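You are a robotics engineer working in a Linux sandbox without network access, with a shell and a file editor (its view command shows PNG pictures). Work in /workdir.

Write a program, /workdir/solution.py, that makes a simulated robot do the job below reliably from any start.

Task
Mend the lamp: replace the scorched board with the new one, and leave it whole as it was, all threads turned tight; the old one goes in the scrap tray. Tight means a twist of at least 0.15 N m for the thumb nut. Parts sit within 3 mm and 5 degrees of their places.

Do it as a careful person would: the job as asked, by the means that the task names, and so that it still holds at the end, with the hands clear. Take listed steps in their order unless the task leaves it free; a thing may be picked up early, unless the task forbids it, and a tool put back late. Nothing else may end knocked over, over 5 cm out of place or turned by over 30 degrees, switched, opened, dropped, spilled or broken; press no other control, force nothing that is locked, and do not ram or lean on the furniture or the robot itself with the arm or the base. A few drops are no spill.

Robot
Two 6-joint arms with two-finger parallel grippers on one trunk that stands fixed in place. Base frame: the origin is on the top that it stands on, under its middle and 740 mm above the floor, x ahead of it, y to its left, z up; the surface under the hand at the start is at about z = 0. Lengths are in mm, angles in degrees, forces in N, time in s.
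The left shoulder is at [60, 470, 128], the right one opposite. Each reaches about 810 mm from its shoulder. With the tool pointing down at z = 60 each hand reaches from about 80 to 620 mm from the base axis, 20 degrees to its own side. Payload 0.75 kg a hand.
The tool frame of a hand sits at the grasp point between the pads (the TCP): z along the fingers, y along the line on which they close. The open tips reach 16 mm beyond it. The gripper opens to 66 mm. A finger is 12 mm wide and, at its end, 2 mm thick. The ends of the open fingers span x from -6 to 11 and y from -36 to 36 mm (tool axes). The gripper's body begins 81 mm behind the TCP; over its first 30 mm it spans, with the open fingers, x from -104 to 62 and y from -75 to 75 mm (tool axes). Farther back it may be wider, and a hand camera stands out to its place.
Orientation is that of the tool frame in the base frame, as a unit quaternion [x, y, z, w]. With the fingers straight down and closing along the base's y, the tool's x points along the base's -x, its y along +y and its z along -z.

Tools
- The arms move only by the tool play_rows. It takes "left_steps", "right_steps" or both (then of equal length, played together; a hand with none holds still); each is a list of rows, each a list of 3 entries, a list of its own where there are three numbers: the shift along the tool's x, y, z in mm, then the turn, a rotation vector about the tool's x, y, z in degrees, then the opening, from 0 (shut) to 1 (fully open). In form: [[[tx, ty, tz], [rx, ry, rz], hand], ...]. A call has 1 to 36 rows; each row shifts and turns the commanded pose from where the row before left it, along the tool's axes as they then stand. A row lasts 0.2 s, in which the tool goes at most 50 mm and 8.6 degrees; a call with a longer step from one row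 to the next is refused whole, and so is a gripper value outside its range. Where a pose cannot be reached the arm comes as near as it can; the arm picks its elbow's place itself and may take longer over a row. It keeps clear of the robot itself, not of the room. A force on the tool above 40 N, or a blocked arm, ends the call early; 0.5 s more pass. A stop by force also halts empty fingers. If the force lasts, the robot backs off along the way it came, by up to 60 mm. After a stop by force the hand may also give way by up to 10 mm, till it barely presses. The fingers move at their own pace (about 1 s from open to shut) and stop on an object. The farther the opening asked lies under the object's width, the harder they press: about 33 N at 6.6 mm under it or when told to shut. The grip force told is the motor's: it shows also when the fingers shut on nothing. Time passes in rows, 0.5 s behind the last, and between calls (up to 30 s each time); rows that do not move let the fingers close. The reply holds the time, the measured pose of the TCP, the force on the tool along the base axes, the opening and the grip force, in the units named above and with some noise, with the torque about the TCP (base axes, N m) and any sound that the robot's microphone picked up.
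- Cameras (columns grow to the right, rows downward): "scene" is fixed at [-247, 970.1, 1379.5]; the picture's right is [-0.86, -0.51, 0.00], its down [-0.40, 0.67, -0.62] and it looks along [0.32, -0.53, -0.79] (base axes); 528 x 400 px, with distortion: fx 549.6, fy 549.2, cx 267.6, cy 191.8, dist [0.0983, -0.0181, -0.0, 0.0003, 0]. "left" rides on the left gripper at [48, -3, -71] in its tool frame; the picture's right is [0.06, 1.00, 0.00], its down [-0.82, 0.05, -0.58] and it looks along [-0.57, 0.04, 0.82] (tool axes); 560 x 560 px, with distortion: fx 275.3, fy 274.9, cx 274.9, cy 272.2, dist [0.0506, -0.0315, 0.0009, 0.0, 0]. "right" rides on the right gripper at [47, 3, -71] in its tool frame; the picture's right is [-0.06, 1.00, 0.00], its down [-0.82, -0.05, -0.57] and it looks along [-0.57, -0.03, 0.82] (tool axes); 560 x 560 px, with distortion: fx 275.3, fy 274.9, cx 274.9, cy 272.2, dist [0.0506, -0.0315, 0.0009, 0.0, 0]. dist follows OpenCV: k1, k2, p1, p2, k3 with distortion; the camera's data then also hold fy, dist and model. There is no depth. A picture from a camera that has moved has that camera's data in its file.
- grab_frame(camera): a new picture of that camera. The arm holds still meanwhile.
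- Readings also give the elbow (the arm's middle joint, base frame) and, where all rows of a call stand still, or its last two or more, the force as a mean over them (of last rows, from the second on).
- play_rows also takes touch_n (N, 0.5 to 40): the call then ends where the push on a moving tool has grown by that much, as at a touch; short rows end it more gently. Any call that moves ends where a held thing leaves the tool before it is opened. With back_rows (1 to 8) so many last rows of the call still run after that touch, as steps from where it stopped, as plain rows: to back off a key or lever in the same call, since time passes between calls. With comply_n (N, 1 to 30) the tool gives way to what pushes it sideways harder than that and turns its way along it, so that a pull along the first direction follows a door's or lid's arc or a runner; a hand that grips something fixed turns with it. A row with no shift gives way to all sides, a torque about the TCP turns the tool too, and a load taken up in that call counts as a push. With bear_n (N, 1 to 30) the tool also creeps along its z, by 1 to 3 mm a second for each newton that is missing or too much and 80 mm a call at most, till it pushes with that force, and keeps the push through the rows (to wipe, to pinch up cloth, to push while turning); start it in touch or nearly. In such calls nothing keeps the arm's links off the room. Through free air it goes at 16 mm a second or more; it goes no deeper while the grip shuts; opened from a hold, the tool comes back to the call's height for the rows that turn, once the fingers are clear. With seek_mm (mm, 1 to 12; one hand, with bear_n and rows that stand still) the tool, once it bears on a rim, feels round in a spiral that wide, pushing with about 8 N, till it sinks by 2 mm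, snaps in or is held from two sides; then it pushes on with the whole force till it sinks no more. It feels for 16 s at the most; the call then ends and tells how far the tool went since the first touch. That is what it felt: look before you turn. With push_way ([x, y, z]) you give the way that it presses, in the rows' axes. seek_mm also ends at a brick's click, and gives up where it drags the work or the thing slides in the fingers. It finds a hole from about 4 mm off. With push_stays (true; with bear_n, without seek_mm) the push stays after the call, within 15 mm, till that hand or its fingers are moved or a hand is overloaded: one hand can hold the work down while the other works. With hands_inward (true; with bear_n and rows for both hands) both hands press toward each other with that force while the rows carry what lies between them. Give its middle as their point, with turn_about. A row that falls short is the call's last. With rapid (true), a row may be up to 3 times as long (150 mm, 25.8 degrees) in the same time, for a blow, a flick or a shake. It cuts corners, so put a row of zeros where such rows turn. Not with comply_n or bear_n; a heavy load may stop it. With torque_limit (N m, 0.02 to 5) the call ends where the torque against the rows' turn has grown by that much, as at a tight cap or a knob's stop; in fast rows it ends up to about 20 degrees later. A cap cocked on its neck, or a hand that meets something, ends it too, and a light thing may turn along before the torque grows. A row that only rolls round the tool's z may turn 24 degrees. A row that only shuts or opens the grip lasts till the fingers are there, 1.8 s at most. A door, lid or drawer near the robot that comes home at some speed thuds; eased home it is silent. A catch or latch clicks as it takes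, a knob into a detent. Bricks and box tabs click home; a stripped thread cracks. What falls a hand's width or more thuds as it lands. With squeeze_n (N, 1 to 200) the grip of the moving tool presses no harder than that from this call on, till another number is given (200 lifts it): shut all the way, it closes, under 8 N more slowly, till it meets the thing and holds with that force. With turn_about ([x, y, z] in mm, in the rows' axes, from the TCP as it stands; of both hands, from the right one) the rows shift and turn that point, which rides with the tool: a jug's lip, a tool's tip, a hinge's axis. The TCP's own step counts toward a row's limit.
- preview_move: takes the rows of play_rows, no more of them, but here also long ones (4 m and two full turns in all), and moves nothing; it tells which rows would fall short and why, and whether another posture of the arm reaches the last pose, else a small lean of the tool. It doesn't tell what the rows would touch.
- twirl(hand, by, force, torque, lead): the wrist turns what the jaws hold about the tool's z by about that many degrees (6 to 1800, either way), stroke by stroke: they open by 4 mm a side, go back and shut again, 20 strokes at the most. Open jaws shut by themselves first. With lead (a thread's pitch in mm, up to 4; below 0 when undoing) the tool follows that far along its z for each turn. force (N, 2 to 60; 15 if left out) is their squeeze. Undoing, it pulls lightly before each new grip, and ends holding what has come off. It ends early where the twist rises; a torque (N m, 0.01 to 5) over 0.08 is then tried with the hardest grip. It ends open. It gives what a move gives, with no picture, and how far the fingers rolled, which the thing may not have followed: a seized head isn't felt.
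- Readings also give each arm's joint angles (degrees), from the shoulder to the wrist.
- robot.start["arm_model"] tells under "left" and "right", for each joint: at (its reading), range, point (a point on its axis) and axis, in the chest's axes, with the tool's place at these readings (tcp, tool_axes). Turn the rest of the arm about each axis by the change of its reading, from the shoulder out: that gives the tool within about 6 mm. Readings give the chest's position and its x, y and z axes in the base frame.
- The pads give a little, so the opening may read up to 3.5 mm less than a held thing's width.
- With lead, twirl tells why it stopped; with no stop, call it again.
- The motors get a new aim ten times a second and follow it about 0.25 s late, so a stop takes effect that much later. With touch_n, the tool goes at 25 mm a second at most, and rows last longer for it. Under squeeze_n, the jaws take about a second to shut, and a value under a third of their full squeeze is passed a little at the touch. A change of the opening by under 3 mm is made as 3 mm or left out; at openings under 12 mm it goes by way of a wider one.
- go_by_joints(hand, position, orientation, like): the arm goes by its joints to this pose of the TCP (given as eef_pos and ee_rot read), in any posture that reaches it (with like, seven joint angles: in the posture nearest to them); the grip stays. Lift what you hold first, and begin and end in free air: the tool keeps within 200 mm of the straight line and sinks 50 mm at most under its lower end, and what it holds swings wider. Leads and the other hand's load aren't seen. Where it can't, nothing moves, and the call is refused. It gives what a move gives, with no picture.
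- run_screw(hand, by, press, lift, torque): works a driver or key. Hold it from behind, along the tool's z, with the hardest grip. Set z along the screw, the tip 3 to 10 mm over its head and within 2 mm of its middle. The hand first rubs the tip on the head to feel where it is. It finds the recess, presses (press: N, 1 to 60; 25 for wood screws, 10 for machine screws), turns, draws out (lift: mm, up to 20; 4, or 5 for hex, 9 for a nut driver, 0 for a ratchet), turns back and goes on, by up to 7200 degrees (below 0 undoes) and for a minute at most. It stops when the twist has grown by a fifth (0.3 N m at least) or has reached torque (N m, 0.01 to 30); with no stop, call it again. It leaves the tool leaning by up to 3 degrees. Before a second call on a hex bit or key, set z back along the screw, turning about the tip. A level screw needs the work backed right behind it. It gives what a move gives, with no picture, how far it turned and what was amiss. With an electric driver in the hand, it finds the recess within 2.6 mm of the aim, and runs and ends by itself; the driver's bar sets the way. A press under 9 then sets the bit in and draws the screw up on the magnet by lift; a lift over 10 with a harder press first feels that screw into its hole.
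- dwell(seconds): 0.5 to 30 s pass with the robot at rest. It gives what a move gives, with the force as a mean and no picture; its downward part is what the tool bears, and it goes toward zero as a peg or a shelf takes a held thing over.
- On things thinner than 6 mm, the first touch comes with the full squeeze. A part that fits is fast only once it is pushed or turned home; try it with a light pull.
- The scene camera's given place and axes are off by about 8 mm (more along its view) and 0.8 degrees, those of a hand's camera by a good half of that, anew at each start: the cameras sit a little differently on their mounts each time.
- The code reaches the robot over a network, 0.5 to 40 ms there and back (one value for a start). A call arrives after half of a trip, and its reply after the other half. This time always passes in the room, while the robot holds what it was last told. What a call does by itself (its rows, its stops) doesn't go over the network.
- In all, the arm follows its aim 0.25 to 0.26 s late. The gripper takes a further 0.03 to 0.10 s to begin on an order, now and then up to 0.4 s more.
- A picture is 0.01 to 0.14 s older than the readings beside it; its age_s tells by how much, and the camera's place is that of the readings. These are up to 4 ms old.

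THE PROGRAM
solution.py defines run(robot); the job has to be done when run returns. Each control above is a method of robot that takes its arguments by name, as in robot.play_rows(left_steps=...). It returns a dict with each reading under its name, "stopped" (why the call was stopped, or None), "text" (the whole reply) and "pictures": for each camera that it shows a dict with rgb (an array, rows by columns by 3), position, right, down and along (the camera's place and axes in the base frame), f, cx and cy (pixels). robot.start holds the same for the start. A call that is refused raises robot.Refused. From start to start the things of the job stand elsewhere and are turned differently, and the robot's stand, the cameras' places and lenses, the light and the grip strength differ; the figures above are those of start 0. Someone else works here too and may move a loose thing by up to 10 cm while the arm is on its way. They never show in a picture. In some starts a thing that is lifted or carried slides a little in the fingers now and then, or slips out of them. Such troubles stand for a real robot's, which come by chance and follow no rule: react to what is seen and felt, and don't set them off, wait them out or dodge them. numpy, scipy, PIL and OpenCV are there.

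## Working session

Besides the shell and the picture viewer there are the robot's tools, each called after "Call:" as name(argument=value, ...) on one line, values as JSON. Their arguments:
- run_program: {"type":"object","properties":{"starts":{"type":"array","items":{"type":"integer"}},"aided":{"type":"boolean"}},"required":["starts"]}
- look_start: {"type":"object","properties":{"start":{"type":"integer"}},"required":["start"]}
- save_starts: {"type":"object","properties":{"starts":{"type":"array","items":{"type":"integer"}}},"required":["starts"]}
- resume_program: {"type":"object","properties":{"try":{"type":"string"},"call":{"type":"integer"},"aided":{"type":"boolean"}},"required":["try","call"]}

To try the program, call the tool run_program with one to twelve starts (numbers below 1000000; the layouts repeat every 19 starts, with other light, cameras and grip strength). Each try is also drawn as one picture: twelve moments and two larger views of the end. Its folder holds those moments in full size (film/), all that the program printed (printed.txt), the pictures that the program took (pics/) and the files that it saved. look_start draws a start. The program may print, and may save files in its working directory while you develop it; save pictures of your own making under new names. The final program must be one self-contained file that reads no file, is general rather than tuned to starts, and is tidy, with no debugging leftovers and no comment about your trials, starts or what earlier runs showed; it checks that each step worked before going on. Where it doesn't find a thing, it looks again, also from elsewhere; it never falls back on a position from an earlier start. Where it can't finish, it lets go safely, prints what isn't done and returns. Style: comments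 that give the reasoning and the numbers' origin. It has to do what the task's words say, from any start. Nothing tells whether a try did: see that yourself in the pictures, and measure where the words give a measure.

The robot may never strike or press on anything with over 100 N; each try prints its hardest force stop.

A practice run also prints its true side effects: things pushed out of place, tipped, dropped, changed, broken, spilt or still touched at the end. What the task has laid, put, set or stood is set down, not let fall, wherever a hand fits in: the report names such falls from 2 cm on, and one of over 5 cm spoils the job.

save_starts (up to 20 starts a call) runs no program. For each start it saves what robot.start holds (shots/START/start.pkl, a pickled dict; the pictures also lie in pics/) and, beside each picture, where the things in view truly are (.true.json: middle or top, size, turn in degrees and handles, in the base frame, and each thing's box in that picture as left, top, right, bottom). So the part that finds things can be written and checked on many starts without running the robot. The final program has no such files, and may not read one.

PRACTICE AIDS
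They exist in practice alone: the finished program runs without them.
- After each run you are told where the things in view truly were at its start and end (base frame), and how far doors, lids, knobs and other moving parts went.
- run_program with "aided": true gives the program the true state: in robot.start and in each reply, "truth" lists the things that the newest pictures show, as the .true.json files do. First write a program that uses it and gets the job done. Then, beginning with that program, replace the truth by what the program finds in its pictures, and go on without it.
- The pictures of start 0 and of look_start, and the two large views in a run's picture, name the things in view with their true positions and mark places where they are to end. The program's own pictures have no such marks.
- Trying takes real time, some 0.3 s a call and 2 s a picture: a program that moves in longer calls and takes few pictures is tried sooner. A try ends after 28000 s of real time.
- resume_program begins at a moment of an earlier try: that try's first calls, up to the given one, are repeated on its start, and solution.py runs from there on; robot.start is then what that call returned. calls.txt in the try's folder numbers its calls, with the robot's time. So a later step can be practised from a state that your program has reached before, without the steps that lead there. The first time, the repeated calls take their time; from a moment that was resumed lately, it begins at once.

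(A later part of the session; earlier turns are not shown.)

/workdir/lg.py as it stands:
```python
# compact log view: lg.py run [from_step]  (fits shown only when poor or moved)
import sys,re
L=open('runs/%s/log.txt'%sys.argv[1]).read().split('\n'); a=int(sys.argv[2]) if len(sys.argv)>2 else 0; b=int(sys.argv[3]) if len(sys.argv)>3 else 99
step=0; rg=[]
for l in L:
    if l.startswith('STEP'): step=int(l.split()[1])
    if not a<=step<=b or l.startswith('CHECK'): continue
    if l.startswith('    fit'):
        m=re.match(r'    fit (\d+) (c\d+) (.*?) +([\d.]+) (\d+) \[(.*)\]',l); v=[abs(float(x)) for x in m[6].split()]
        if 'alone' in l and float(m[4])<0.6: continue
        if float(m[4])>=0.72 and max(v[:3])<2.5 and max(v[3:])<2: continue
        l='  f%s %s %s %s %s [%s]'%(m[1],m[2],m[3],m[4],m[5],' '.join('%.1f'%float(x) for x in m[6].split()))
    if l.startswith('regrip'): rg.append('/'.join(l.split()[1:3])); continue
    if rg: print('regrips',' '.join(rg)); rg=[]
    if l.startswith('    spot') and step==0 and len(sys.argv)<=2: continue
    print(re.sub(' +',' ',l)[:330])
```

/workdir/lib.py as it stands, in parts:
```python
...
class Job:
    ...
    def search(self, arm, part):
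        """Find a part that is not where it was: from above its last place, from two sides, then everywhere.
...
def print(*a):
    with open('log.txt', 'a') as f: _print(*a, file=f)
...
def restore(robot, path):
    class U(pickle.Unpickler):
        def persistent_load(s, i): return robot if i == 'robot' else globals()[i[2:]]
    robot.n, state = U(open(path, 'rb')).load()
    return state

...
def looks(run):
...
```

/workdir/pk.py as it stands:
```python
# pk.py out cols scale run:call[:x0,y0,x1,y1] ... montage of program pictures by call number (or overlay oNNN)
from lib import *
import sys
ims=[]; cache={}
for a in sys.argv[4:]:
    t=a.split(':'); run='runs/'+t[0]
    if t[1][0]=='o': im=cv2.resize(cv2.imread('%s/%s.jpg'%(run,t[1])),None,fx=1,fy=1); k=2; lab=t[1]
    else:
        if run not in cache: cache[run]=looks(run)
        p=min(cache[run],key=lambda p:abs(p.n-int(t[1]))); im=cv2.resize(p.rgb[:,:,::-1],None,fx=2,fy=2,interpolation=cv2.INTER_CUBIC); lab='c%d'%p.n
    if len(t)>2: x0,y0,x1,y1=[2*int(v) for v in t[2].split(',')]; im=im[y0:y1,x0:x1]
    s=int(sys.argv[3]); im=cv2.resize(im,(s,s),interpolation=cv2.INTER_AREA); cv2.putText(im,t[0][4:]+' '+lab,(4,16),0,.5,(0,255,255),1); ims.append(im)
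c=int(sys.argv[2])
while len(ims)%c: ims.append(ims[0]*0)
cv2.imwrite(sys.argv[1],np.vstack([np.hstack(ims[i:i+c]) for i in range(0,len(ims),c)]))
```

Call:
run_program(starts=[202,204,205,207,198,199,200,201,203,206,208,209], aided=true)

```text
start 202: the program ran to its end; ended at 874 s after 647 calls; force stops 0; side effects: none; picture: runs/030_start202/film.png
truly, at the start (base frame, mm): lamp case middle [339.0, 129.0, 33.0], turned -112.0 degrees; new board middle [223.0, 398.0, 6.0], turned 123.0 degrees; lamp reflector middle [339.0, 129.0, 41.0], turned -112.0 degrees; lamp lens middle [339.0, 129.0, 57.0], turned -112.0 degrees; thumb nut middle [378.0, 224.0, 63.0], turned -112.0 degrees; thumb nut middle [300.0, 33.0, 63.0], turned -112.0 degrees; scrap tray top [245.0, -191.0, 4.0], turned -82.0 degrees; scrap tray middle [245.0, -191.0, 14.0], turned -82.0 degrees; leaflet middle [571.0, 111.0, 133.0], turned -84.0 degrees
truly, at the end (base frame, mm): lamp case middle [331.0, 133.0, 33.0], turned -112.0 degrees; lamp reflector middle [332.0, 133.0, 41.0], turned -112.0 degrees; lamp lens middle [332.0, 133.0, 57.0], turned -112.0 degrees; thumb nut middle [370.0, 229.0, 63.0], turned 138.0 degrees; thumb nut middle [292.0, 38.0, 63.0], turned 142.0 degrees; scorched board middle [245.0, -190.0, 10.0], turned -82.0 degrees; scrap tray top [245.0, -191.0, 4.0], turned -82.0 degrees; scrap tray middle [245.0, -191.0, 14.0], turned -82.0 degrees

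start 204: the program ran to its end; ended at 835 s after 624 calls; force stops 0; side effects: none; picture: runs/030_start204/film.png
truly, at the start (base frame, mm): lamp case middle [188.0, 87.0, 33.0], turned -93.0 degrees; new board middle [302.0, 322.0, 6.0], turned 145.0 degrees; lamp reflector middle [188.0, 87.0, 41.0], turned -93.0 degrees; lamp lens middle [188.0, 87.0, 57.0], turned -93.0 degrees; thumb nut middle [193.0, 189.0, 63.0], turned -93.0 degrees; thumb nut middle [183.0, -16.0, 63.0], turned -93.0 degrees; scrap tray top [211.0, -201.0, 4.0], turned -70.0 degrees; leaflet middle [504.0, 151.0, 133.0], turned -90.0 degrees; scrap tray middle [211.0, -201.0, 14.0], turned -70.0 degrees
truly, at the end (base frame, mm): lamp case middle [181.0, 90.0, 33.0], turned -95.0 degrees; lamp reflector middle [181.0, 90.0, 41.0], turned -94.0 degrees; lamp lens middle [181.0, 90.0, 57.0], turned -95.0 degrees; thumb nut middle [189.0, 192.0, 63.0], turned 159.0 degrees; thumb nut middle [172.0, -13.0, 63.0], turned 134.0 degrees; scorched board middle [208.0, -202.0, 10.0], turned -71.0 degrees; scrap tray top [209.0, -202.0, 4.0], turned -70.0 degrees; scrap tray middle [209.0, -202.0, 14.0], turned -70.0 degrees; leaflet middle [504.0, 151.0, 133.0], turned -90.0 degrees

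start 205: the program ran to its end; ended at 854 s after 639 calls; force stops 0; side effects: none; picture: runs/030_start205/film.png
truly, at the start (base frame, mm): lamp case middle [310.0, 136.0, 33.0], turned -119.0 degrees; new board middle [294.0, 376.0, 6.0], turned 120.0 degrees; lamp reflector middle [310.0, 136.0, 41.0], turned -119.0 degrees; lamp lens middle [310.0, 136.0, 57.0], turned -119.0 degrees; thumb nut middle [359.0, 226.0, 63.0], turned -119.0 degrees; thumb nut middle [260.0, 45.0, 63.0], turned -119.0 degrees; scrap tray top [250.0, -208.0, 4.0], turned -110.0 degrees; scrap tray middle [250.0, -208.0, 14.0], turned -110.0 degrees; leaflet middle [583.0, 94.0, 133.0], turned -77.0 degrees
truly, at the end (base frame, mm): lamp case middle [304.0, 140.0, 33.0], turned -118.0 degrees; lamp reflector middle [304.0, 139.0, 41.0], turned -118.0 degrees; lamp lens middle [303.0, 139.0, 57.0], turned -118.0 degrees; thumb nut middle [352.0, 231.0, 63.0], turned 133.0 degrees; thumb nut middle [255.0, 49.0, 63.0], turned 90.0 degrees; scorched board middle [251.0, -208.0, 10.0], turned -109.0 degrees; scrap tray top [250.0, -208.0, 4.0], turned -110.0 degrees; scrap tray middle [250.0, -208.0, 14.0], turned -110.0 degrees

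start 207: the program ran to its end; ended at 741 s after 543 calls; force stops 0; side effects: none; picture: runs/030_start207/film.png
truly, at the start (base frame, mm): lamp case middle [301.0, 63.0, 33.0], turned -84.0 degrees; new board middle [215.0, 341.0, 6.0], turned 103.0 degrees; lamp reflector middle [301.0, 63.0, 41.0], turned -84.0 degrees; lamp lens middle [301.0, 63.0, 57.0], turned -84.0 degrees; thumb nut middle [290.0, 166.0, 63.0], turned -84.0 degrees; thumb nut middle [311.0, -39.0, 63.0], turned -84.0 degrees; scrap tray top [282.0, -221.0, 4.0], turned -111.0 degrees; scrap tray middle [282.0, -221.0, 14.0], turned -111.0 degrees; leaflet middle [551.0, 177.0, 133.0], turned -88.0 degrees
truly, at the end (base frame, mm): lamp case middle [279.0, 104.0, 33.0], turned -85.0 degrees; new board middle [279.0, 103.0, 38.0], turned 96.0 degrees; lamp reflector middle [294.0, 237.0, 25.0], turned -51.0 degrees; lamp lens middle [405.0, 585.0, 8.0], turned -40.0 degrees; thumb nut middle [326.0, 523.0, 8.0], turned -116.0 degrees; thumb nut middle [326.0, 453.0, 8.0], turned -115.0 degrees; scorched board middle [282.0, -219.0, 10.0], turned -112.0 degrees; scrap tray top [282.0, -221.0, 4.0], turned -111.0 degrees; scrap tray middle [282.0, -221.0, 14.0], turned -111.0 degrees; leaflet middle [551.0, 177.0, 133.0], turned -88.0 degrees

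start 198: the program ran to its end; ended at 891 s after 666 calls; force stops 0; side effects: none; picture: runs/030_start198/film.png
truly, at the start (base frame, mm): lamp case middle [211.0, 46.0, 33.0], turned -109.0 degrees; new board middle [235.0, 281.0, 6.0], turned -27.0 degrees; lamp reflector middle [211.0, 46.0, 41.0], turned -109.0 degrees; lamp lens middle [211.0, 46.0, 57.0], turned -109.0 degrees; thumb nut middle [245.0, 143.0, 63.0], turned -109.0 degrees; thumb nut middle [176.0, -51.0, 63.0], turned -109.0 degrees; scrap tray top [327.0, -257.0, 4.0], turned -59.0 degrees; scrap tray middle [327.0, -257.0, 14.0], turned -59.0 degrees; leaflet middle [592.0, 41.0, 133.0], turned -101.0 degrees
truly, at the end (base frame, mm): lamp case middle [201.0, 51.0, 33.0], turned -113.0 degrees; lamp reflector middle [201.0, 52.0, 41.0], turned -113.0 degrees; lamp lens middle [201.0, 52.0, 57.0], turned -113.0 degrees; thumb nut middle [241.0, 146.0, 63.0], turned 124.0 degrees; thumb nut middle [162.0, -44.0, 63.0], turned 97.0 degrees; scorched board middle [327.0, -256.0, 10.0], turned -59.0 degrees; scrap tray top [327.0, -257.0, 4.0], turned -59.0 degrees; scrap tray middle [327.0, -257.0, 14.0], turned -59.0 degrees

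start 199: the program ran to its end; ended at 900 s after 669 calls; force stops 0; side effects: none; picture: runs/030_start199/film.png
truly, at the start (base frame, mm): lamp case middle [333.0, 29.0, 33.0], turned -156.0 degrees; new board middle [221.0, 384.0, 6.0], turned -88.0 degrees; lamp reflector middle [333.0, 29.0, 41.0], turned -156.0 degrees; lamp lens middle [333.0, 29.0, 57.0], turned -156.0 degrees; thumb nut middle [427.0, 71.0, 63.0], turned -156.0 degrees; thumb nut middle [239.0, -13.0, 63.0], turned -156.0 degrees; scrap tray top [174.0, -203.0, 4.0], turned -56.0 degrees; scrap tray middle [174.0, -203.0, 14.0], turned -56.0 degrees; leaflet middle [625.0, 181.0, 133.0], turned -89.0 degrees
truly, at the end (base frame, mm): lamp case middle [329.0, 38.0, 33.0], turned -156.0 degrees; lamp reflector middle [329.0, 38.0, 41.0], turned -156.0 degrees; lamp lens middle [329.0, 37.0, 57.0], turned -156.0 degrees; thumb nut middle [423.0, 80.0, 63.0], turned 78.0 degrees; thumb nut middle [235.0, -4.0, 63.0], turned 80.0 degrees; scorched board middle [169.0, -206.0, 10.0], turned -56.0 degrees; scrap tray top [169.0, -205.0, 4.0], turned -56.0 degrees; scrap tray middle [169.0, -205.0, 14.0], turned -56.0 degrees

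start 200: the program ran to its end; ended at 870 s after 632 calls; force stops 0; side effects: none; picture: runs/030_start200/film.png
truly, at the start (base frame, mm): lamp case middle [242.0, 99.0, 33.0], turned -107.0 degrees; new board middle [403.0, 206.0, 6.0], turned -120.0 degrees; lamp reflector middle [242.0, 99.0, 41.0], turned -107.0 degrees; lamp lens middle [242.0, 99.0, 57.0], turned -107.0 degrees; thumb nut middle [272.0, 198.0, 63.0], turned -107.0 degrees; thumb nut middle [212.0, 1.0, 63.0], turned -107.0 degrees; scrap tray top [243.0, -224.0, 4.0], turned -124.0 degrees; leaflet middle [608.0, 11.0, 133.0], turned -101.0 degrees; scrap tray middle [243.0, -224.0, 14.0], turned -124.0 degrees
truly, at the end (base frame, mm): lamp case middle [237.0, 103.0, 33.0], turned -108.0 degrees; lamp reflector middle [237.0, 103.0, 41.0], turned -108.0 degrees; lamp lens middle [237.0, 103.0, 57.0], turned -108.0 degrees; thumb nut middle [269.0, 201.0, 63.0], turned 107.0 degrees; thumb nut middle [204.0, 5.0, 63.0], turned 159.0 degrees; scorched board middle [243.0, -224.0, 10.0], turned -124.0 degrees; scrap tray top [243.0, -224.0, 4.0], turned -124.0 degrees; scrap tray middle [243.0, -224.0, 14.0], turned -124.0 degrees

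start 201: the program ran to its end; ended at 854 s after 639 calls; force stops 0; side effects: none; picture: runs/030_start201/film.png
truly, at the start (base frame, mm): lamp case middle [263.0, 96.0, 33.0], turned -77.0 degrees; new board middle [302.0, 404.0, 6.0], turned 119.0 degrees; lamp reflector middle [263.0, 96.0, 41.0], turned -77.0 degrees; lamp lens middle [263.0, 96.0, 57.0], turned -77.0 degrees; thumb nut middle [240.0, 197.0, 63.0], turned -77.0 degrees; thumb nut middle [285.0, -4.0, 63.0], turned -77.0 degrees; scrap tray top [257.0, -199.0, 4.0], turned -116.0 degrees; scrap tray middle [257.0, -199.0, 14.0], turned -116.0 degrees; leaflet middle [634.0, 209.0, 133.0], turned -101.0 degrees
truly, at the end (base frame, mm): lamp case middle [257.0, 98.0, 33.0], turned -80.0 degrees; lamp reflector middle [257.0, 99.0, 41.0], turned -80.0 degrees; lamp lens middle [256.0, 99.0, 57.0], turned -80.0 degrees; thumb nut middle [239.0, 200.0, 63.0], turned 145.0 degrees; thumb nut middle [274.0, -3.0, 63.0], turned 138.0 degrees; scorched board middle [253.0, -196.0, 10.0], turned -117.0 degrees; scrap tray top [253.0, -197.0, 4.0], turned -116.0 degrees; scrap tray middle [253.0, -197.0, 14.0], turned -116.0 degrees

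start 203: the program ran to its end; ended at 890 s after 663 calls; force stops 0; side effects: none; picture: runs/030_start203/film.png
truly, at the start (base frame, mm): lamp case middle [311.0, 41.0, 33.0], turned -68.0 degrees; new board middle [298.0, 317.0, 6.0], turned -124.0 degrees; lamp reflector middle [311.0, 41.0, 41.0], turned -68.0 degrees; lamp lens middle [311.0, 41.0, 57.0], turned -68.0 degrees; thumb nut middle [272.0, 137.0, 63.0], turned -68.0 degrees; thumb nut middle [349.0, -54.0, 63.0], turned -68.0 degrees; scrap tray top [235.0, -251.0, 4.0], turned -128.0 degrees; scrap tray middle [235.0, -251.0, 14.0], turned -128.0 degrees; leaflet middle [620.0, -18.0, 133.0], turned -73.0 degrees
truly, at the end (base frame, mm): lamp case middle [312.0, 43.0, 33.0], turned -68.0 degrees; lamp reflector middle [312.0, 43.0, 41.0], turned -68.0 degrees; lamp lens middle [312.0, 42.0, 57.0], turned -68.0 degrees; thumb nut middle [274.0, 138.0, 63.0], turned -174.0 degrees; thumb nut middle [350.0, -53.0, 63.0], turned 161.0 degrees; scorched board middle [234.0, -251.0, 10.0], turned -128.0 degrees; scrap tray top [234.0, -250.0, 4.0], turned -128.0 degrees; scrap tray middle [234.0, -250.0, 14.0], turned -128.0 degrees

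start 206: the program ran to its end; ended at 844 s after 632 calls; force stops 0; side effects: none; picture: runs/030_start206/film.png
truly, at the start (base frame, mm): lamp case middle [245.0, 94.0, 33.0], turned -86.0 degrees; new board middle [273.0, 347.0, 6.0], turned 63.0 degrees; lamp reflector middle [245.0, 94.0, 41.0], turned -86.0 degrees; lamp lens middle [245.0, 94.0, 57.0], turned -86.0 degrees; thumb nut middle [238.0, 197.0, 63.0], turned -86.0 degrees; thumb nut middle [252.0, -9.0, 63.0], turned -86.0 degrees; scrap tray top [252.0, -185.0, 4.0], turned -27.0 degrees; scrap tray middle [252.0, -185.0, 14.0], turned -27.0 degrees; leaflet middle [599.0, 27.0, 133.0], turned -95.0 degrees
truly, at the end (base frame, mm): lamp case middle [238.0, 97.0, 33.0], turned -89.0 degrees; lamp reflector middle [238.0, 97.0, 41.0], turned -89.0 degrees; lamp lens middle [238.0, 96.0, 57.0], turned -89.0 degrees; thumb nut middle [237.0, 200.0, 63.0], turned 163.0 degrees; thumb nut middle [239.0, -6.0, 63.0], turned 154.0 degrees; scorched board middle [252.0, -182.0, 10.0], turned 152.0 degrees; scrap tray top [252.0, -185.0, 4.0], turned -27.0 degrees; scrap tray middle [252.0, -185.0, 14.0], turned -27.0 degrees

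start 208: the program ran to its end; ended at 851 s after 641 calls; force stops 0; side effects: none; picture: runs/030_start208/film.png
truly, at the start (base frame, mm): lamp case middle [276.0, 182.0, 33.0], turned -93.0 degrees; new board middle [400.0, 254.0, 6.0], turned -71.0 degrees; lamp reflector middle [276.0, 182.0, 41.0], turned -93.0 degrees; lamp lens middle [276.0, 182.0, 57.0], turned -93.0 degrees; thumb nut middle [281.0, 285.0, 63.0], turned -93.0 degrees; thumb nut middle [272.0, 79.0, 63.0], turned -93.0 degrees; scrap tray top [288.0, -112.0, 4.0], turned -108.0 degrees; scrap tray middle [288.0, -112.0, 14.0], turned -108.0 degrees
truly, at the end (base frame, mm): lamp case middle [269.0, 184.0, 33.0], turned -93.0 degrees; lamp reflector middle [270.0, 183.0, 41.0], turned -93.0 degrees; lamp lens middle [270.0, 183.0, 57.0], turned -93.0 degrees; thumb nut middle [275.0, 286.0, 63.0], turned 158.0 degrees; thumb nut middle [263.0, 81.0, 63.0], turned 145.0 degrees; scorched board middle [287.0, -111.0, 10.0], turned -108.0 degrees; scrap tray top [288.0, -112.0, 4.0], turned -108.0 degrees; scrap tray middle [288.0, -112.0, 14.0], turned -108.0 degrees

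start 209: the program ran to its end; ended at 852 s after 628 calls; force stops 0; side effects: none; picture: runs/030_start209/film.png
truly, at the start (base frame, mm): lamp case middle [359.0, 108.0, 33.0], turned -120.0 degrees; new board middle [205.0, 326.0, 6.0], turned 113.0 degrees; lamp reflector middle [359.0, 108.0, 41.0], turned -120.0 degrees; lamp lens middle [359.0, 108.0, 57.0], turned -120.0 degrees; thumb nut middle [411.0, 197.0, 63.0], turned -120.0 degrees; thumb nut middle [306.0, 19.0, 63.0], turned -120.0 degrees; scrap tray top [315.0, -210.0, 4.0], turned -109.0 degrees; scrap tray middle [315.0, -210.0, 14.0], turned -109.0 degrees; leaflet middle [613.0, 164.0, 133.0], turned -91.0 degrees
truly, at the end (base frame, mm): lamp case middle [351.0, 112.0, 33.0], turned -121.0 degrees; lamp reflector middle [352.0, 112.0, 41.0], turned -121.0 degrees; lamp lens middle [351.0, 112.0, 57.0], turned -121.0 degrees; thumb nut middle [405.0, 201.0, 63.0], turned 115.0 degrees; thumb nut middle [298.0, 24.0, 63.0], turned 86.0 degrees; scorched board middle [316.0, -209.0, 10.0], turned -109.0 degrees; scrap tray top [315.0, -210.0, 4.0], turned -109.0 degrees; scrap tray middle [315.0, -210.0, 14.0], turned -109.0 degrees
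```

```bash
cd /workdir; for r in runs/030_*; do echo "== $r"; grep -hE "Could not|Not done|wound|twists|drawn|left the tool" $r/log.txt | cut -c1-170 | head -14; done
```

```text
== runs/030_start198
twists [0.15, -0.01, 0.07, 0.01, 0.01, 0.33] 19.0
wound 2163.673846280246 56.31816308689833
twists [0.04, 0.03, 0.04, 0.08, 0.05, 0.07, 0.01, -0.01, 0.08, 0.03, 0.03, 0.03] 19.0
twists [0.3] 19.2
wound 2139.9803066150102 54.20010403090664
== runs/030_start199
drawn [-0.16 -1.57  1.1  -0.28 -0.04 -0.21] [-9.1, 7.6, 14.6]
twists [0.34] 19.2
wound 2171.6955207532656 54.703578812683155
twists [0.0, -0.01, 0.02, 0.07, 0.03, 0.02, 0.05, 0.04, 0.02, 0.07, 0.09, 0.05] 19.2
twists [0.25, 0.21, 0.29] 19.2
wound 2110.423478120869 54.88324937507309
== runs/030_start200
twists [0.23, 0.25, 0.3] 20.2
wound 2189.0084798852804 54.91004589004243
twists [0.1, 0.04, -0.04, 0.05, 0.27] 19.1
wound 2162.6780449131984 54.65134242982367
== runs/030_start201
twists [0.21, 0.25, 0.34] 18.9
wound 2178.4038047810504 55.37283352710786
twists [0.29] 19.5
wound 2189.435493212015 54.984780532165615
== runs/030_start202
twists [0.24, 0.29] 20.0
wound 2177.8510588645104 55.22973859425846
twists [0.26] 19.2
wound 2165.535939460182 53.9117065270414
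== runs/030_start203
twists [-0.04, 0.12, 0.26] 19.0
wound 2160.668582613792 55.07542379351112
twists [0.29] 19.4
wound 2174.733290334858 55.45243213688627
== runs/030_start204
twists [0.36] 20.3
wound 2180.9958266108592 55.26554600713158
twists [0.26] 19.2
wound 2178.8593301323835 53.75249072706767
== runs/030_start205
twists [0.32] 19.8
wound 2178.2242605969172 54.84677552502877
twists [0.2, 0.28] 19.2
wound 2186.5204559319827 55.365675424245275
== runs/030_start206
twists [0.34] 19.4
wound 2170.6755240913676 55.05038911370694
twists [0.05, 0.01, 0.03, 0.12, 0.01, 0.03, 0.04, 0.03, 0.04, 0.05, 0.05, 0.05] 20.3
twists [0.34] 20.3
wound 2168.096045142402 55.13560565382389
== runs/030_start207
  [call 387 play_rows t=533] {} stopped in row 6 (left hand): the held thing left the tool; the commanded pose is now the measured one
Could not put back the reflector: stopped in row 6 (left hand): the held thing left the tool; the commanded pose is now the measured one.
Could not put back the reflector: the reflector is not to be seen.
Could not put back the reflector: the reflector is not to be seen.
Could not put back the reflector: the reflector is not to be seen.
Could not put back the reflector: the reflector is not to be seen.
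Could not put back the reflector: the reflector is not to be seen.
Not done: put back the reflector; put back the lens; turn the first nut tight; turn the second nut tight; slide the lamp back to its place; look the lamp over.
== runs/030_start208
twists [0.17, 0.33] 19.2
wound 2157.0099972683233 54.32461628447388
twists [0.18, 0.29] 19.2
wound 2182.103464446726 55.214221530002
== runs/030_start209
twists [0.23, 0.24, 0.25] 19.1
wound 2183.495850364203 55.17047592127497
twists [0.18, 0.22, 0.3] 19.1
wound 2192.728642262675 55.368552558841806
```

```bash
cd /workdir && python3 lg.py 030_start207 7 8 | cut -c1-200 | head -70
```

```text
STEP 7 put back the reflector call 370 t 512
 [call 387 play_rows t=533] {} stopped in row 6 (left hand): the held thing left the tool; the commanded pose is now the measured one
Could not put back the reflector: stopped in row 6 (left hand): the held thing left the tool; the commanded pose is now the measured one.
STEP 7 put back the reflector call 391 t 537
 f363 c396 reflector 0.1 22 [-2.1 5.6 0.2 -0.0 0.0 0.1]
 spot 372 c403 reflector 0.24 93 [294.47 230.59 1. ] -51.7 0.0 0.25s
 spot 401 c403 reflector 0.27 110 [295.49 230.47 3.61] -51.7 2.1 0.47s
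Could not put back the reflector: the reflector is not to be seen.
STEP 7 put back the reflector call 421 t 576
 f408 c426 reflector 0.02 3 [-0.1 0.9 0.0 -0.0 0.0 -0.7]
 spot 425 c433 reflector 0.25 94 [293.85 231.73 1.18] -51.7 0.0 0.36s
 spot 454 c433 reflector 0.24 109 [295.18 231.64 4.49] -51.7 2.8 0.48s
Could not put back the reflector: the reflector is not to be seen.
STEP 7 put back the reflector call 451 t 617
 f467 c456 reflector 0.1 22 [-1.8 5.5 0.2 -0.0 0.0 0.0]
 spot 482 c463 reflector 0.24 110 [295.11 231.1 3.71] -51.7 2.1 0.32s
Could not put back the reflector: the reflector is not to be seen.
STEP 7 put back the reflector call 481 t 657
 f489 c486 reflector 0.05 9 [-1.1 3.5 0.0 -0.0 -0.0 1.8]
 spot 504 c493 reflector 0.25 110 [295.17 231.98 4.4 ] -51.8 2.9 0.31s
Could not put back the reflector: the reflector is not to be seen.
STEP 7 put back the reflector call 511 t 697
 f517 c516 reflector 0.11 11 [1.2 3.8 0.0 -0.0 -0.0 1.8]
 spot 532 c523 reflector 0.25 110 [294.88 231.68 4.28] -51.7 2.1 0.31s
Could not put back the reflector: the reflector is not to be seen.
Not done: put back the reflector; put back the lens; turn the first nut tight; turn the second nut tight; slide the lamp back to its place; look the lamp over.
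END call 543 t 741.2
```

```bash
cd /workdir && python3 pk.py v/a.png 3 500 030_start207:384 030_start207:396 030_start207:398 030_start207:400 030_start207:403 030_start207:410; python3 - <<'EOF'
from lib import *
L=looks('runs/030_start207')
for p in L:
    if 380<p.n<400:
        print(p.n,p.hand[:3,3],[ {k:v for k,v in t.items() if k not in('box',)} for t in p.truth if 'refl' in t['name']])
EOF
sed -n '383,392p' runs/030_start207/calls.txt | cut -c1-200
```

```text
385 [371.89 280.12  58.24] [{'name': 'lamp reflector', 'centre': [370.0, 285.0, 49.0], 'size': [230.0, 52.0, 18.0], 'yaw': -85.0, 'tilt': 0, 'foot_top_z': [39.0, 58.0]}]
396 [244.49 196.16 103.72] [{'name': 'lamp reflector', 'centre': [294.0, 237.0, 25.0], 'size': [230.0, 52.0, 18.0], 'yaw': -51.0, 'tilt': 45, 'foot_top_z': [0.0, 50.0]}]
399 [219.24 232.7  268.88] [{'name': 'lamp reflector', 'centre': [294.0, 237.0, 25.0], 'size': [230.0, 52.0, 18.0], 'yaw': -51.0, 'tilt': 45, 'foot_top_z': [0.0, 50.0]}]
383 526.6 s play_rows
384 528.9 s play_rows
385 528.9 s grab_frame
386 530.6 s play_rows
387 532.8 s play_rows
388 533.5 s go_by_joints
389 535.0 s play_rows
390 535.8 s go_by_joints
391 536.9 s play_rows
392 538.0 s play_rows
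```

View /workdir/v/a.png

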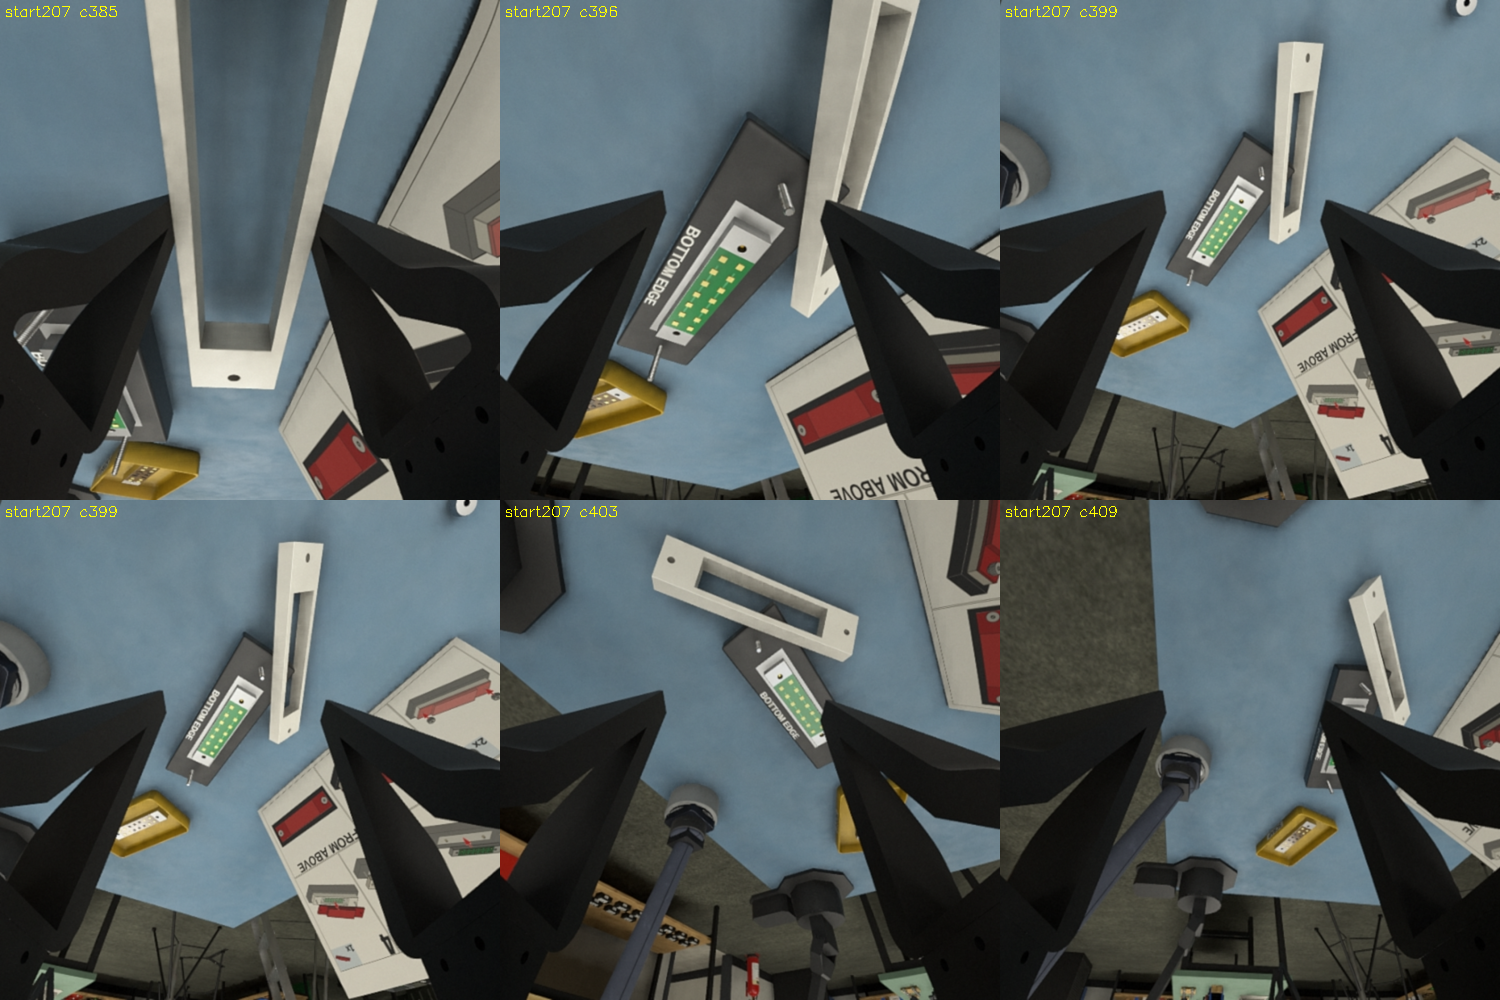

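```bash
cd /workdir
grep -lE "left the tool|has left the fingers" runs/*/log.txt; for r in 022_start12 028_start13 028_start12 030_start207; do echo == $r; n=$(grep -m1 -oE "\[call [0-9]+ play_rows[^]]*\].*left the tool" runs/$r/log.txt | grep -oE "[0-9]+" | head -1); grep -m1 "left the tool" runs/$r/log.txt | cut -c1-100; sed -n "$((n-6)),$((n+1))p" runs/$r/calls.txt | tr '\n' ';'; echo; python3 - <<EOF
from lib import *
L=looks('runs/$r'); n=$n
a=[p for p in L if p.n<n][-1]; b=[p for p in L if p.n>n][:2]
for p in [a]+b: print(p.n,p.hand[:3,3],[(t['name'],t['centre'],t['yaw'],t['tilt']) for t in p.truth if 'centre' in t and any(k in t['name'] for k in ('lens','refl','board','case'))])
EOF
done
```

```text
runs/015_start0/log.txt
runs/019_start0/log.txt
runs/022_start12/log.txt
runs/028_start12/log.txt
runs/028_start13/log.txt
runs/030_start207/log.txt
== 022_start12
  [call 234 play_rows t=324] {} stopped in row 5 (left hand): the held thing left the tool; the comm
228 317.3 s play_rows;229 319.0 s play_rows;230 319.0 s grab_frame;231 320.9 s play_rows;232 320.9 s grab_frame;233 321.9 s play_rows;234 323.8 s play_rows;235 324.8 s play_rows;
232 [335.76 124.29 106.69] [('lamp case', [337.0, 130.0, 33.0], -112.0, 0), ('new board', [223.0, 398.0, 6.0], 123.0, 0), ('lamp reflector', [337.0, 130.0, 41.0], -112.0, 0), ('lamp lens', [337.0, 131.0, 97.0], -112.0, 0)]
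243 [346.43 198.78  70.09] [('lamp case', [337.0, 130.0, 33.0], -112.0, 0), ('new board', [223.0, 398.0, 6.0], 123.0, 0), ('lamp reflector', [336.0, 131.0, 41.0], -112.0, 0), ('lamp lens', [326.0, 161.0, 76.0], -134.0, 86), ('scorched board', [337.0, 130.0, 38.0], -112.0, 0)]
246 [308.04 234.02 269.75] [('lamp case', [337.0, 130.0, 33.0], -112.0, 0), ('new board', [223.0, 398.0, 6.0], 123.0, 0), ('lamp reflector', [337.0, 130.0, 41.0], -112.0, 0), ('lamp lens', [267.0, 235.0, 8.0], -134.0, 0), ('scorched board', [337.0, 130.0, 38.0], -112.0, 0)]
== 028_start13
  [call 427 play_rows t=584] {} stopped in row 6 (left hand): the held thing left the tool; the comm
421 576.0 s grab_frame;422 577.9 s play_rows;423 578.0 s grab_frame;424 579.4 s play_rows;425 581.8 s play_rows;426 581.8 s grab_frame;427 584.4 s play_rows;428 585.1 s go_by_joints;
426 [291.59 440.14  58.08] [('lamp case', [267.0, 115.0, 33.0], -68.0, 0), ('new board', [267.0, 115.0, 38.0], 112.0, 0), ('lamp reflector', [284.0, 445.0, 48.0], 51.0, 0), ('lamp lens', [514.0, 398.0, 8.0], -68.0, 0), ('scorched board', [236.0, -249.0, 10.0], -128.0, 0)]
436 [289.34 440.65  67.83] [('lamp case', [267.0, 115.0, 33.0], -68.0, 0), ('new board', [267.0, 115.0, 38.0], 112.0, 0), ('lamp reflector', [282.0, 445.0, 9.0], 48.0, 0), ('lamp lens', [514.0, 398.0, 8.0], -68.0, 0), ('scorched board', [236.0, -249.0, 10.0], -128.0, 0)]
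438 [290.25 440.34  19.16] [('lamp case', [267.0, 115.0, 33.0], -68.0, 0), ('new board', [267.0, 115.0, 38.0], 112.0, 0), ('lamp reflector', [282.0, 445.0, 9.0], 48.0, 0), ('lamp lens', [514.0, 398.0, 8.0], -68.0, 0), ('scorched board', [236.0, -249.0, 10.0], -128.0, 0)]
== 028_start12
  [call 288 play_rows t=390] {} stopped in row 8 (left hand): the held thing left the tool; the comm
282 382.5 s play_rows;283 384.4 s play_rows;284 384.4 s grab_frame;285 386.3 s play_rows;286 386.3 s grab_frame;287 387.5 s play_rows;288 390.0 s play_rows;289 390.8 s go_by_joints;
286 [335.76 123.37  88.43] [('lamp case', [337.0, 130.0, 33.0], -113.0, 0), ('new board', [223.0, 398.0, 6.0], 123.0, 0), ('lamp reflector', [231.0, 166.0, 9.0], -113.0, 0), ('lamp lens', [373.0, 508.0, 8.0], 7.0, 0), ('scorched board', [336.0, 131.0, 77.0], -113.0, 0)]
298 [265.47  60.85  69.12] [('lamp case', [337.0, 130.0, 33.0], -113.0, 0), ('new board', [223.0, 398.0, 6.0], 123.0, 0), ('lamp reflector', [229.0, 167.0, 9.0], -112.0, 0), ('lamp lens', [373.0, 508.0, 8.0], 7.0, 0), ('scorched board', [246.0, 95.0, 6.0], -113.0, 0)]
301 [229.5  131.59 260.93] [('lamp case', [337.0, 130.0, 33.0], -113.0, 0), ('new board', [223.0, 398.0, 6.0], 123.0, 0), ('lamp reflector', [229.0, 167.0, 9.0], -112.0, 0), ('lamp lens', [373.0, 508.0, 8.0], 7.0, 0), ('scorched board', [246.0, 95.0, 6.0], -113.0, 0)]
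== 030_start207
  [call 387 play_rows t=533] {} stopped in row 6 (left hand): the held thing left the tool; the comm
381 524.2 s play_rows;382 525.1 s play_rows;383 526.6 s play_rows;384 528.9 s play_rows;385 528.9 s grab_frame;386 530.6 s play_rows;387 532.8 s play_rows;388 533.5 s go_by_joints;
385 [371.89 280.12  58.24] [('lamp case', [279.0, 104.0, 33.0], -85.0, 0), ('new board', [279.0, 103.0, 38.0], 96.0, 0), ('lamp reflector', [370.0, 285.0, 49.0], -85.0, 0), ('lamp lens', [405.0, 585.0, 8.0], -40.0, 0), ('scorched board', [282.0, -219.0, 10.0], -112.0, 0)]
396 [244.49 196.16 103.72] [('lamp case', [279.0, 104.0, 33.0], -85.0, 0), ('new board', [279.0, 103.0, 38.0], 96.0, 0), ('lamp reflector', [294.0, 237.0, 25.0], -51.0, 45), ('lamp lens', [405.0, 585.0, 8.0], -40.0, 0), ('scorched board', [282.0, -219.0, 10.0], -112.0, 0)]
399 [219.24 232.7  268.88] [('lamp case', [279.0, 104.0, 33.0], -85.0, 0), ('new board', [279.0, 103.0, 38.0], 96.0, 0), ('lamp reflector', [294.0, 237.0, 25.0], -51.0, 45), ('lamp lens', [405.0, 585.0, 8.0], -40.0, 0), ('scorched board', [282.0, -219.0, 10.0], -112.0, 0)]
```

```bash
cd /workdir && python3 - <<'EOF'
import glob,re,collections
cnt=collections.Counter()
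for f in sorted(glob.glob('runs/0[23][0-9]_*/log.txt')):
    if not re.search('runs/(022|025|028|030)',f): continue
    out=[]
    for l in open(f):
        m=re.match(r'    fit (\d+) (c\d+) (.*?) +([\d.]+) (\d+) \[(.*)\]',l)
        if m and float(m[4])>0.45:
            v=[float(x) for x in m[6].split()]
            if v[2]<-1.9 and 'case' not in m[3] and 'tray' not in m[3]: out.append('%s %s %.1f'%(m[2],m[3].split()[-1],v[2])); cnt[m[3]]+=1
    print(f[5:-8],out)
print(cnt)
EOF
```

```text
022_start1 []
022_start10 []
022_start11 []
022_start12 ['c412 board -2.3']
022_start2 []
022_start3 []
022_start4 ['c237 lens -4.2', 'c418 reflector -6.1']
022_start5 []
022_start6 ['c300 lens -2.3']
022_start7 ['c480 reflector -5.2', 'c521 lens -3.1']
022_start8 []
022_start9 ['c241 lens -6.1', 'c241 lens -6.1', 'c367 board -2.0']
025_start5 []
025_start7 ['c447 board -2.5']
028_start1 []
028_start12 []
028_start13 ['c446 reflector -7.0', 'c485 lens -4.7']
028_start14 []
028_start15 []
028_start16 []
028_start17 []
028_start18 ['c224 lens -10.1', 'c249 reflector -2.5']
028_start2 []
028_start3 ['c323 board -3.0']
028_start6 []
028_start8 []
030_start198 []
030_start199 ['c311 board -2.9', 'c346 board -3.4']
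030_start200 []
030_start201 []
030_start202 ['c259 board -2.0']
030_start203 []
030_start204 []
030_start205 []
030_start206 ['c182 lens -4.9', 'c322 board -3.3']
030_start207 []
030_start208 ['c192 lens -9.0', 'c217 reflector -2.3', 'c244 board -2.7', 'c304 board -6.0']
030_start209 []
Counter({'lens': 9, 'scorched board': 6, 'reflector': 5, 'new board': 4})
```

```bash
cd /workdir && python3 - <<'EOF'
from lib import *
class R: pass
job=restore(R(),'runs/030_start207/ck_7.pkl'); a=job.left
print(a.pivots,a.axes,a.range,a.tool[:3,3],a.zero,sep='\n')
EOF
grep CHECKPOINT runs/030_start207/log.txt
```

```text
[[ 60.  470.   80.1]
 [ 60.  470.  128.1]
 [139.2 371.3 406.6]
 [262.8 217.2 437.4]
 [324.7 140.1 452.9]
 [323.6 141.5 348.1]]
[[ 0.    0.   -1.  ]
 [ 0.78  0.63  0.  ]
 [ 0.78  0.63  0.  ]
 [-0.62  0.77 -0.15]
 [ 0.78  0.63  0.  ]
 [ 0.01 -0.01  1.  ]]
[[-175.  175.]
 [-104.   70.]
 [   2.  178.]
 [-175.  175.]
 [-105.  126.]
 [-175.  175.]]
[322.6 142.8 253.1]
[51.26 13.21 67.91 -0.01 99.85 50.92]
CHECKPOINT 0 call 0 t 0
CHECKPOINT 1 call 33 t 54.9
CHECKPOINT 2 call 128 t 197.8
CHECKPOINT 3 call 196 t 297.6
CHECKPOINT 4 call 220 t 327.6
CHECKPOINT 5 call 245 t 358.1
CHECKPOINT 6 call 337 t 478.1
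CHECKPOINT 7 call 370 t 512.2
```

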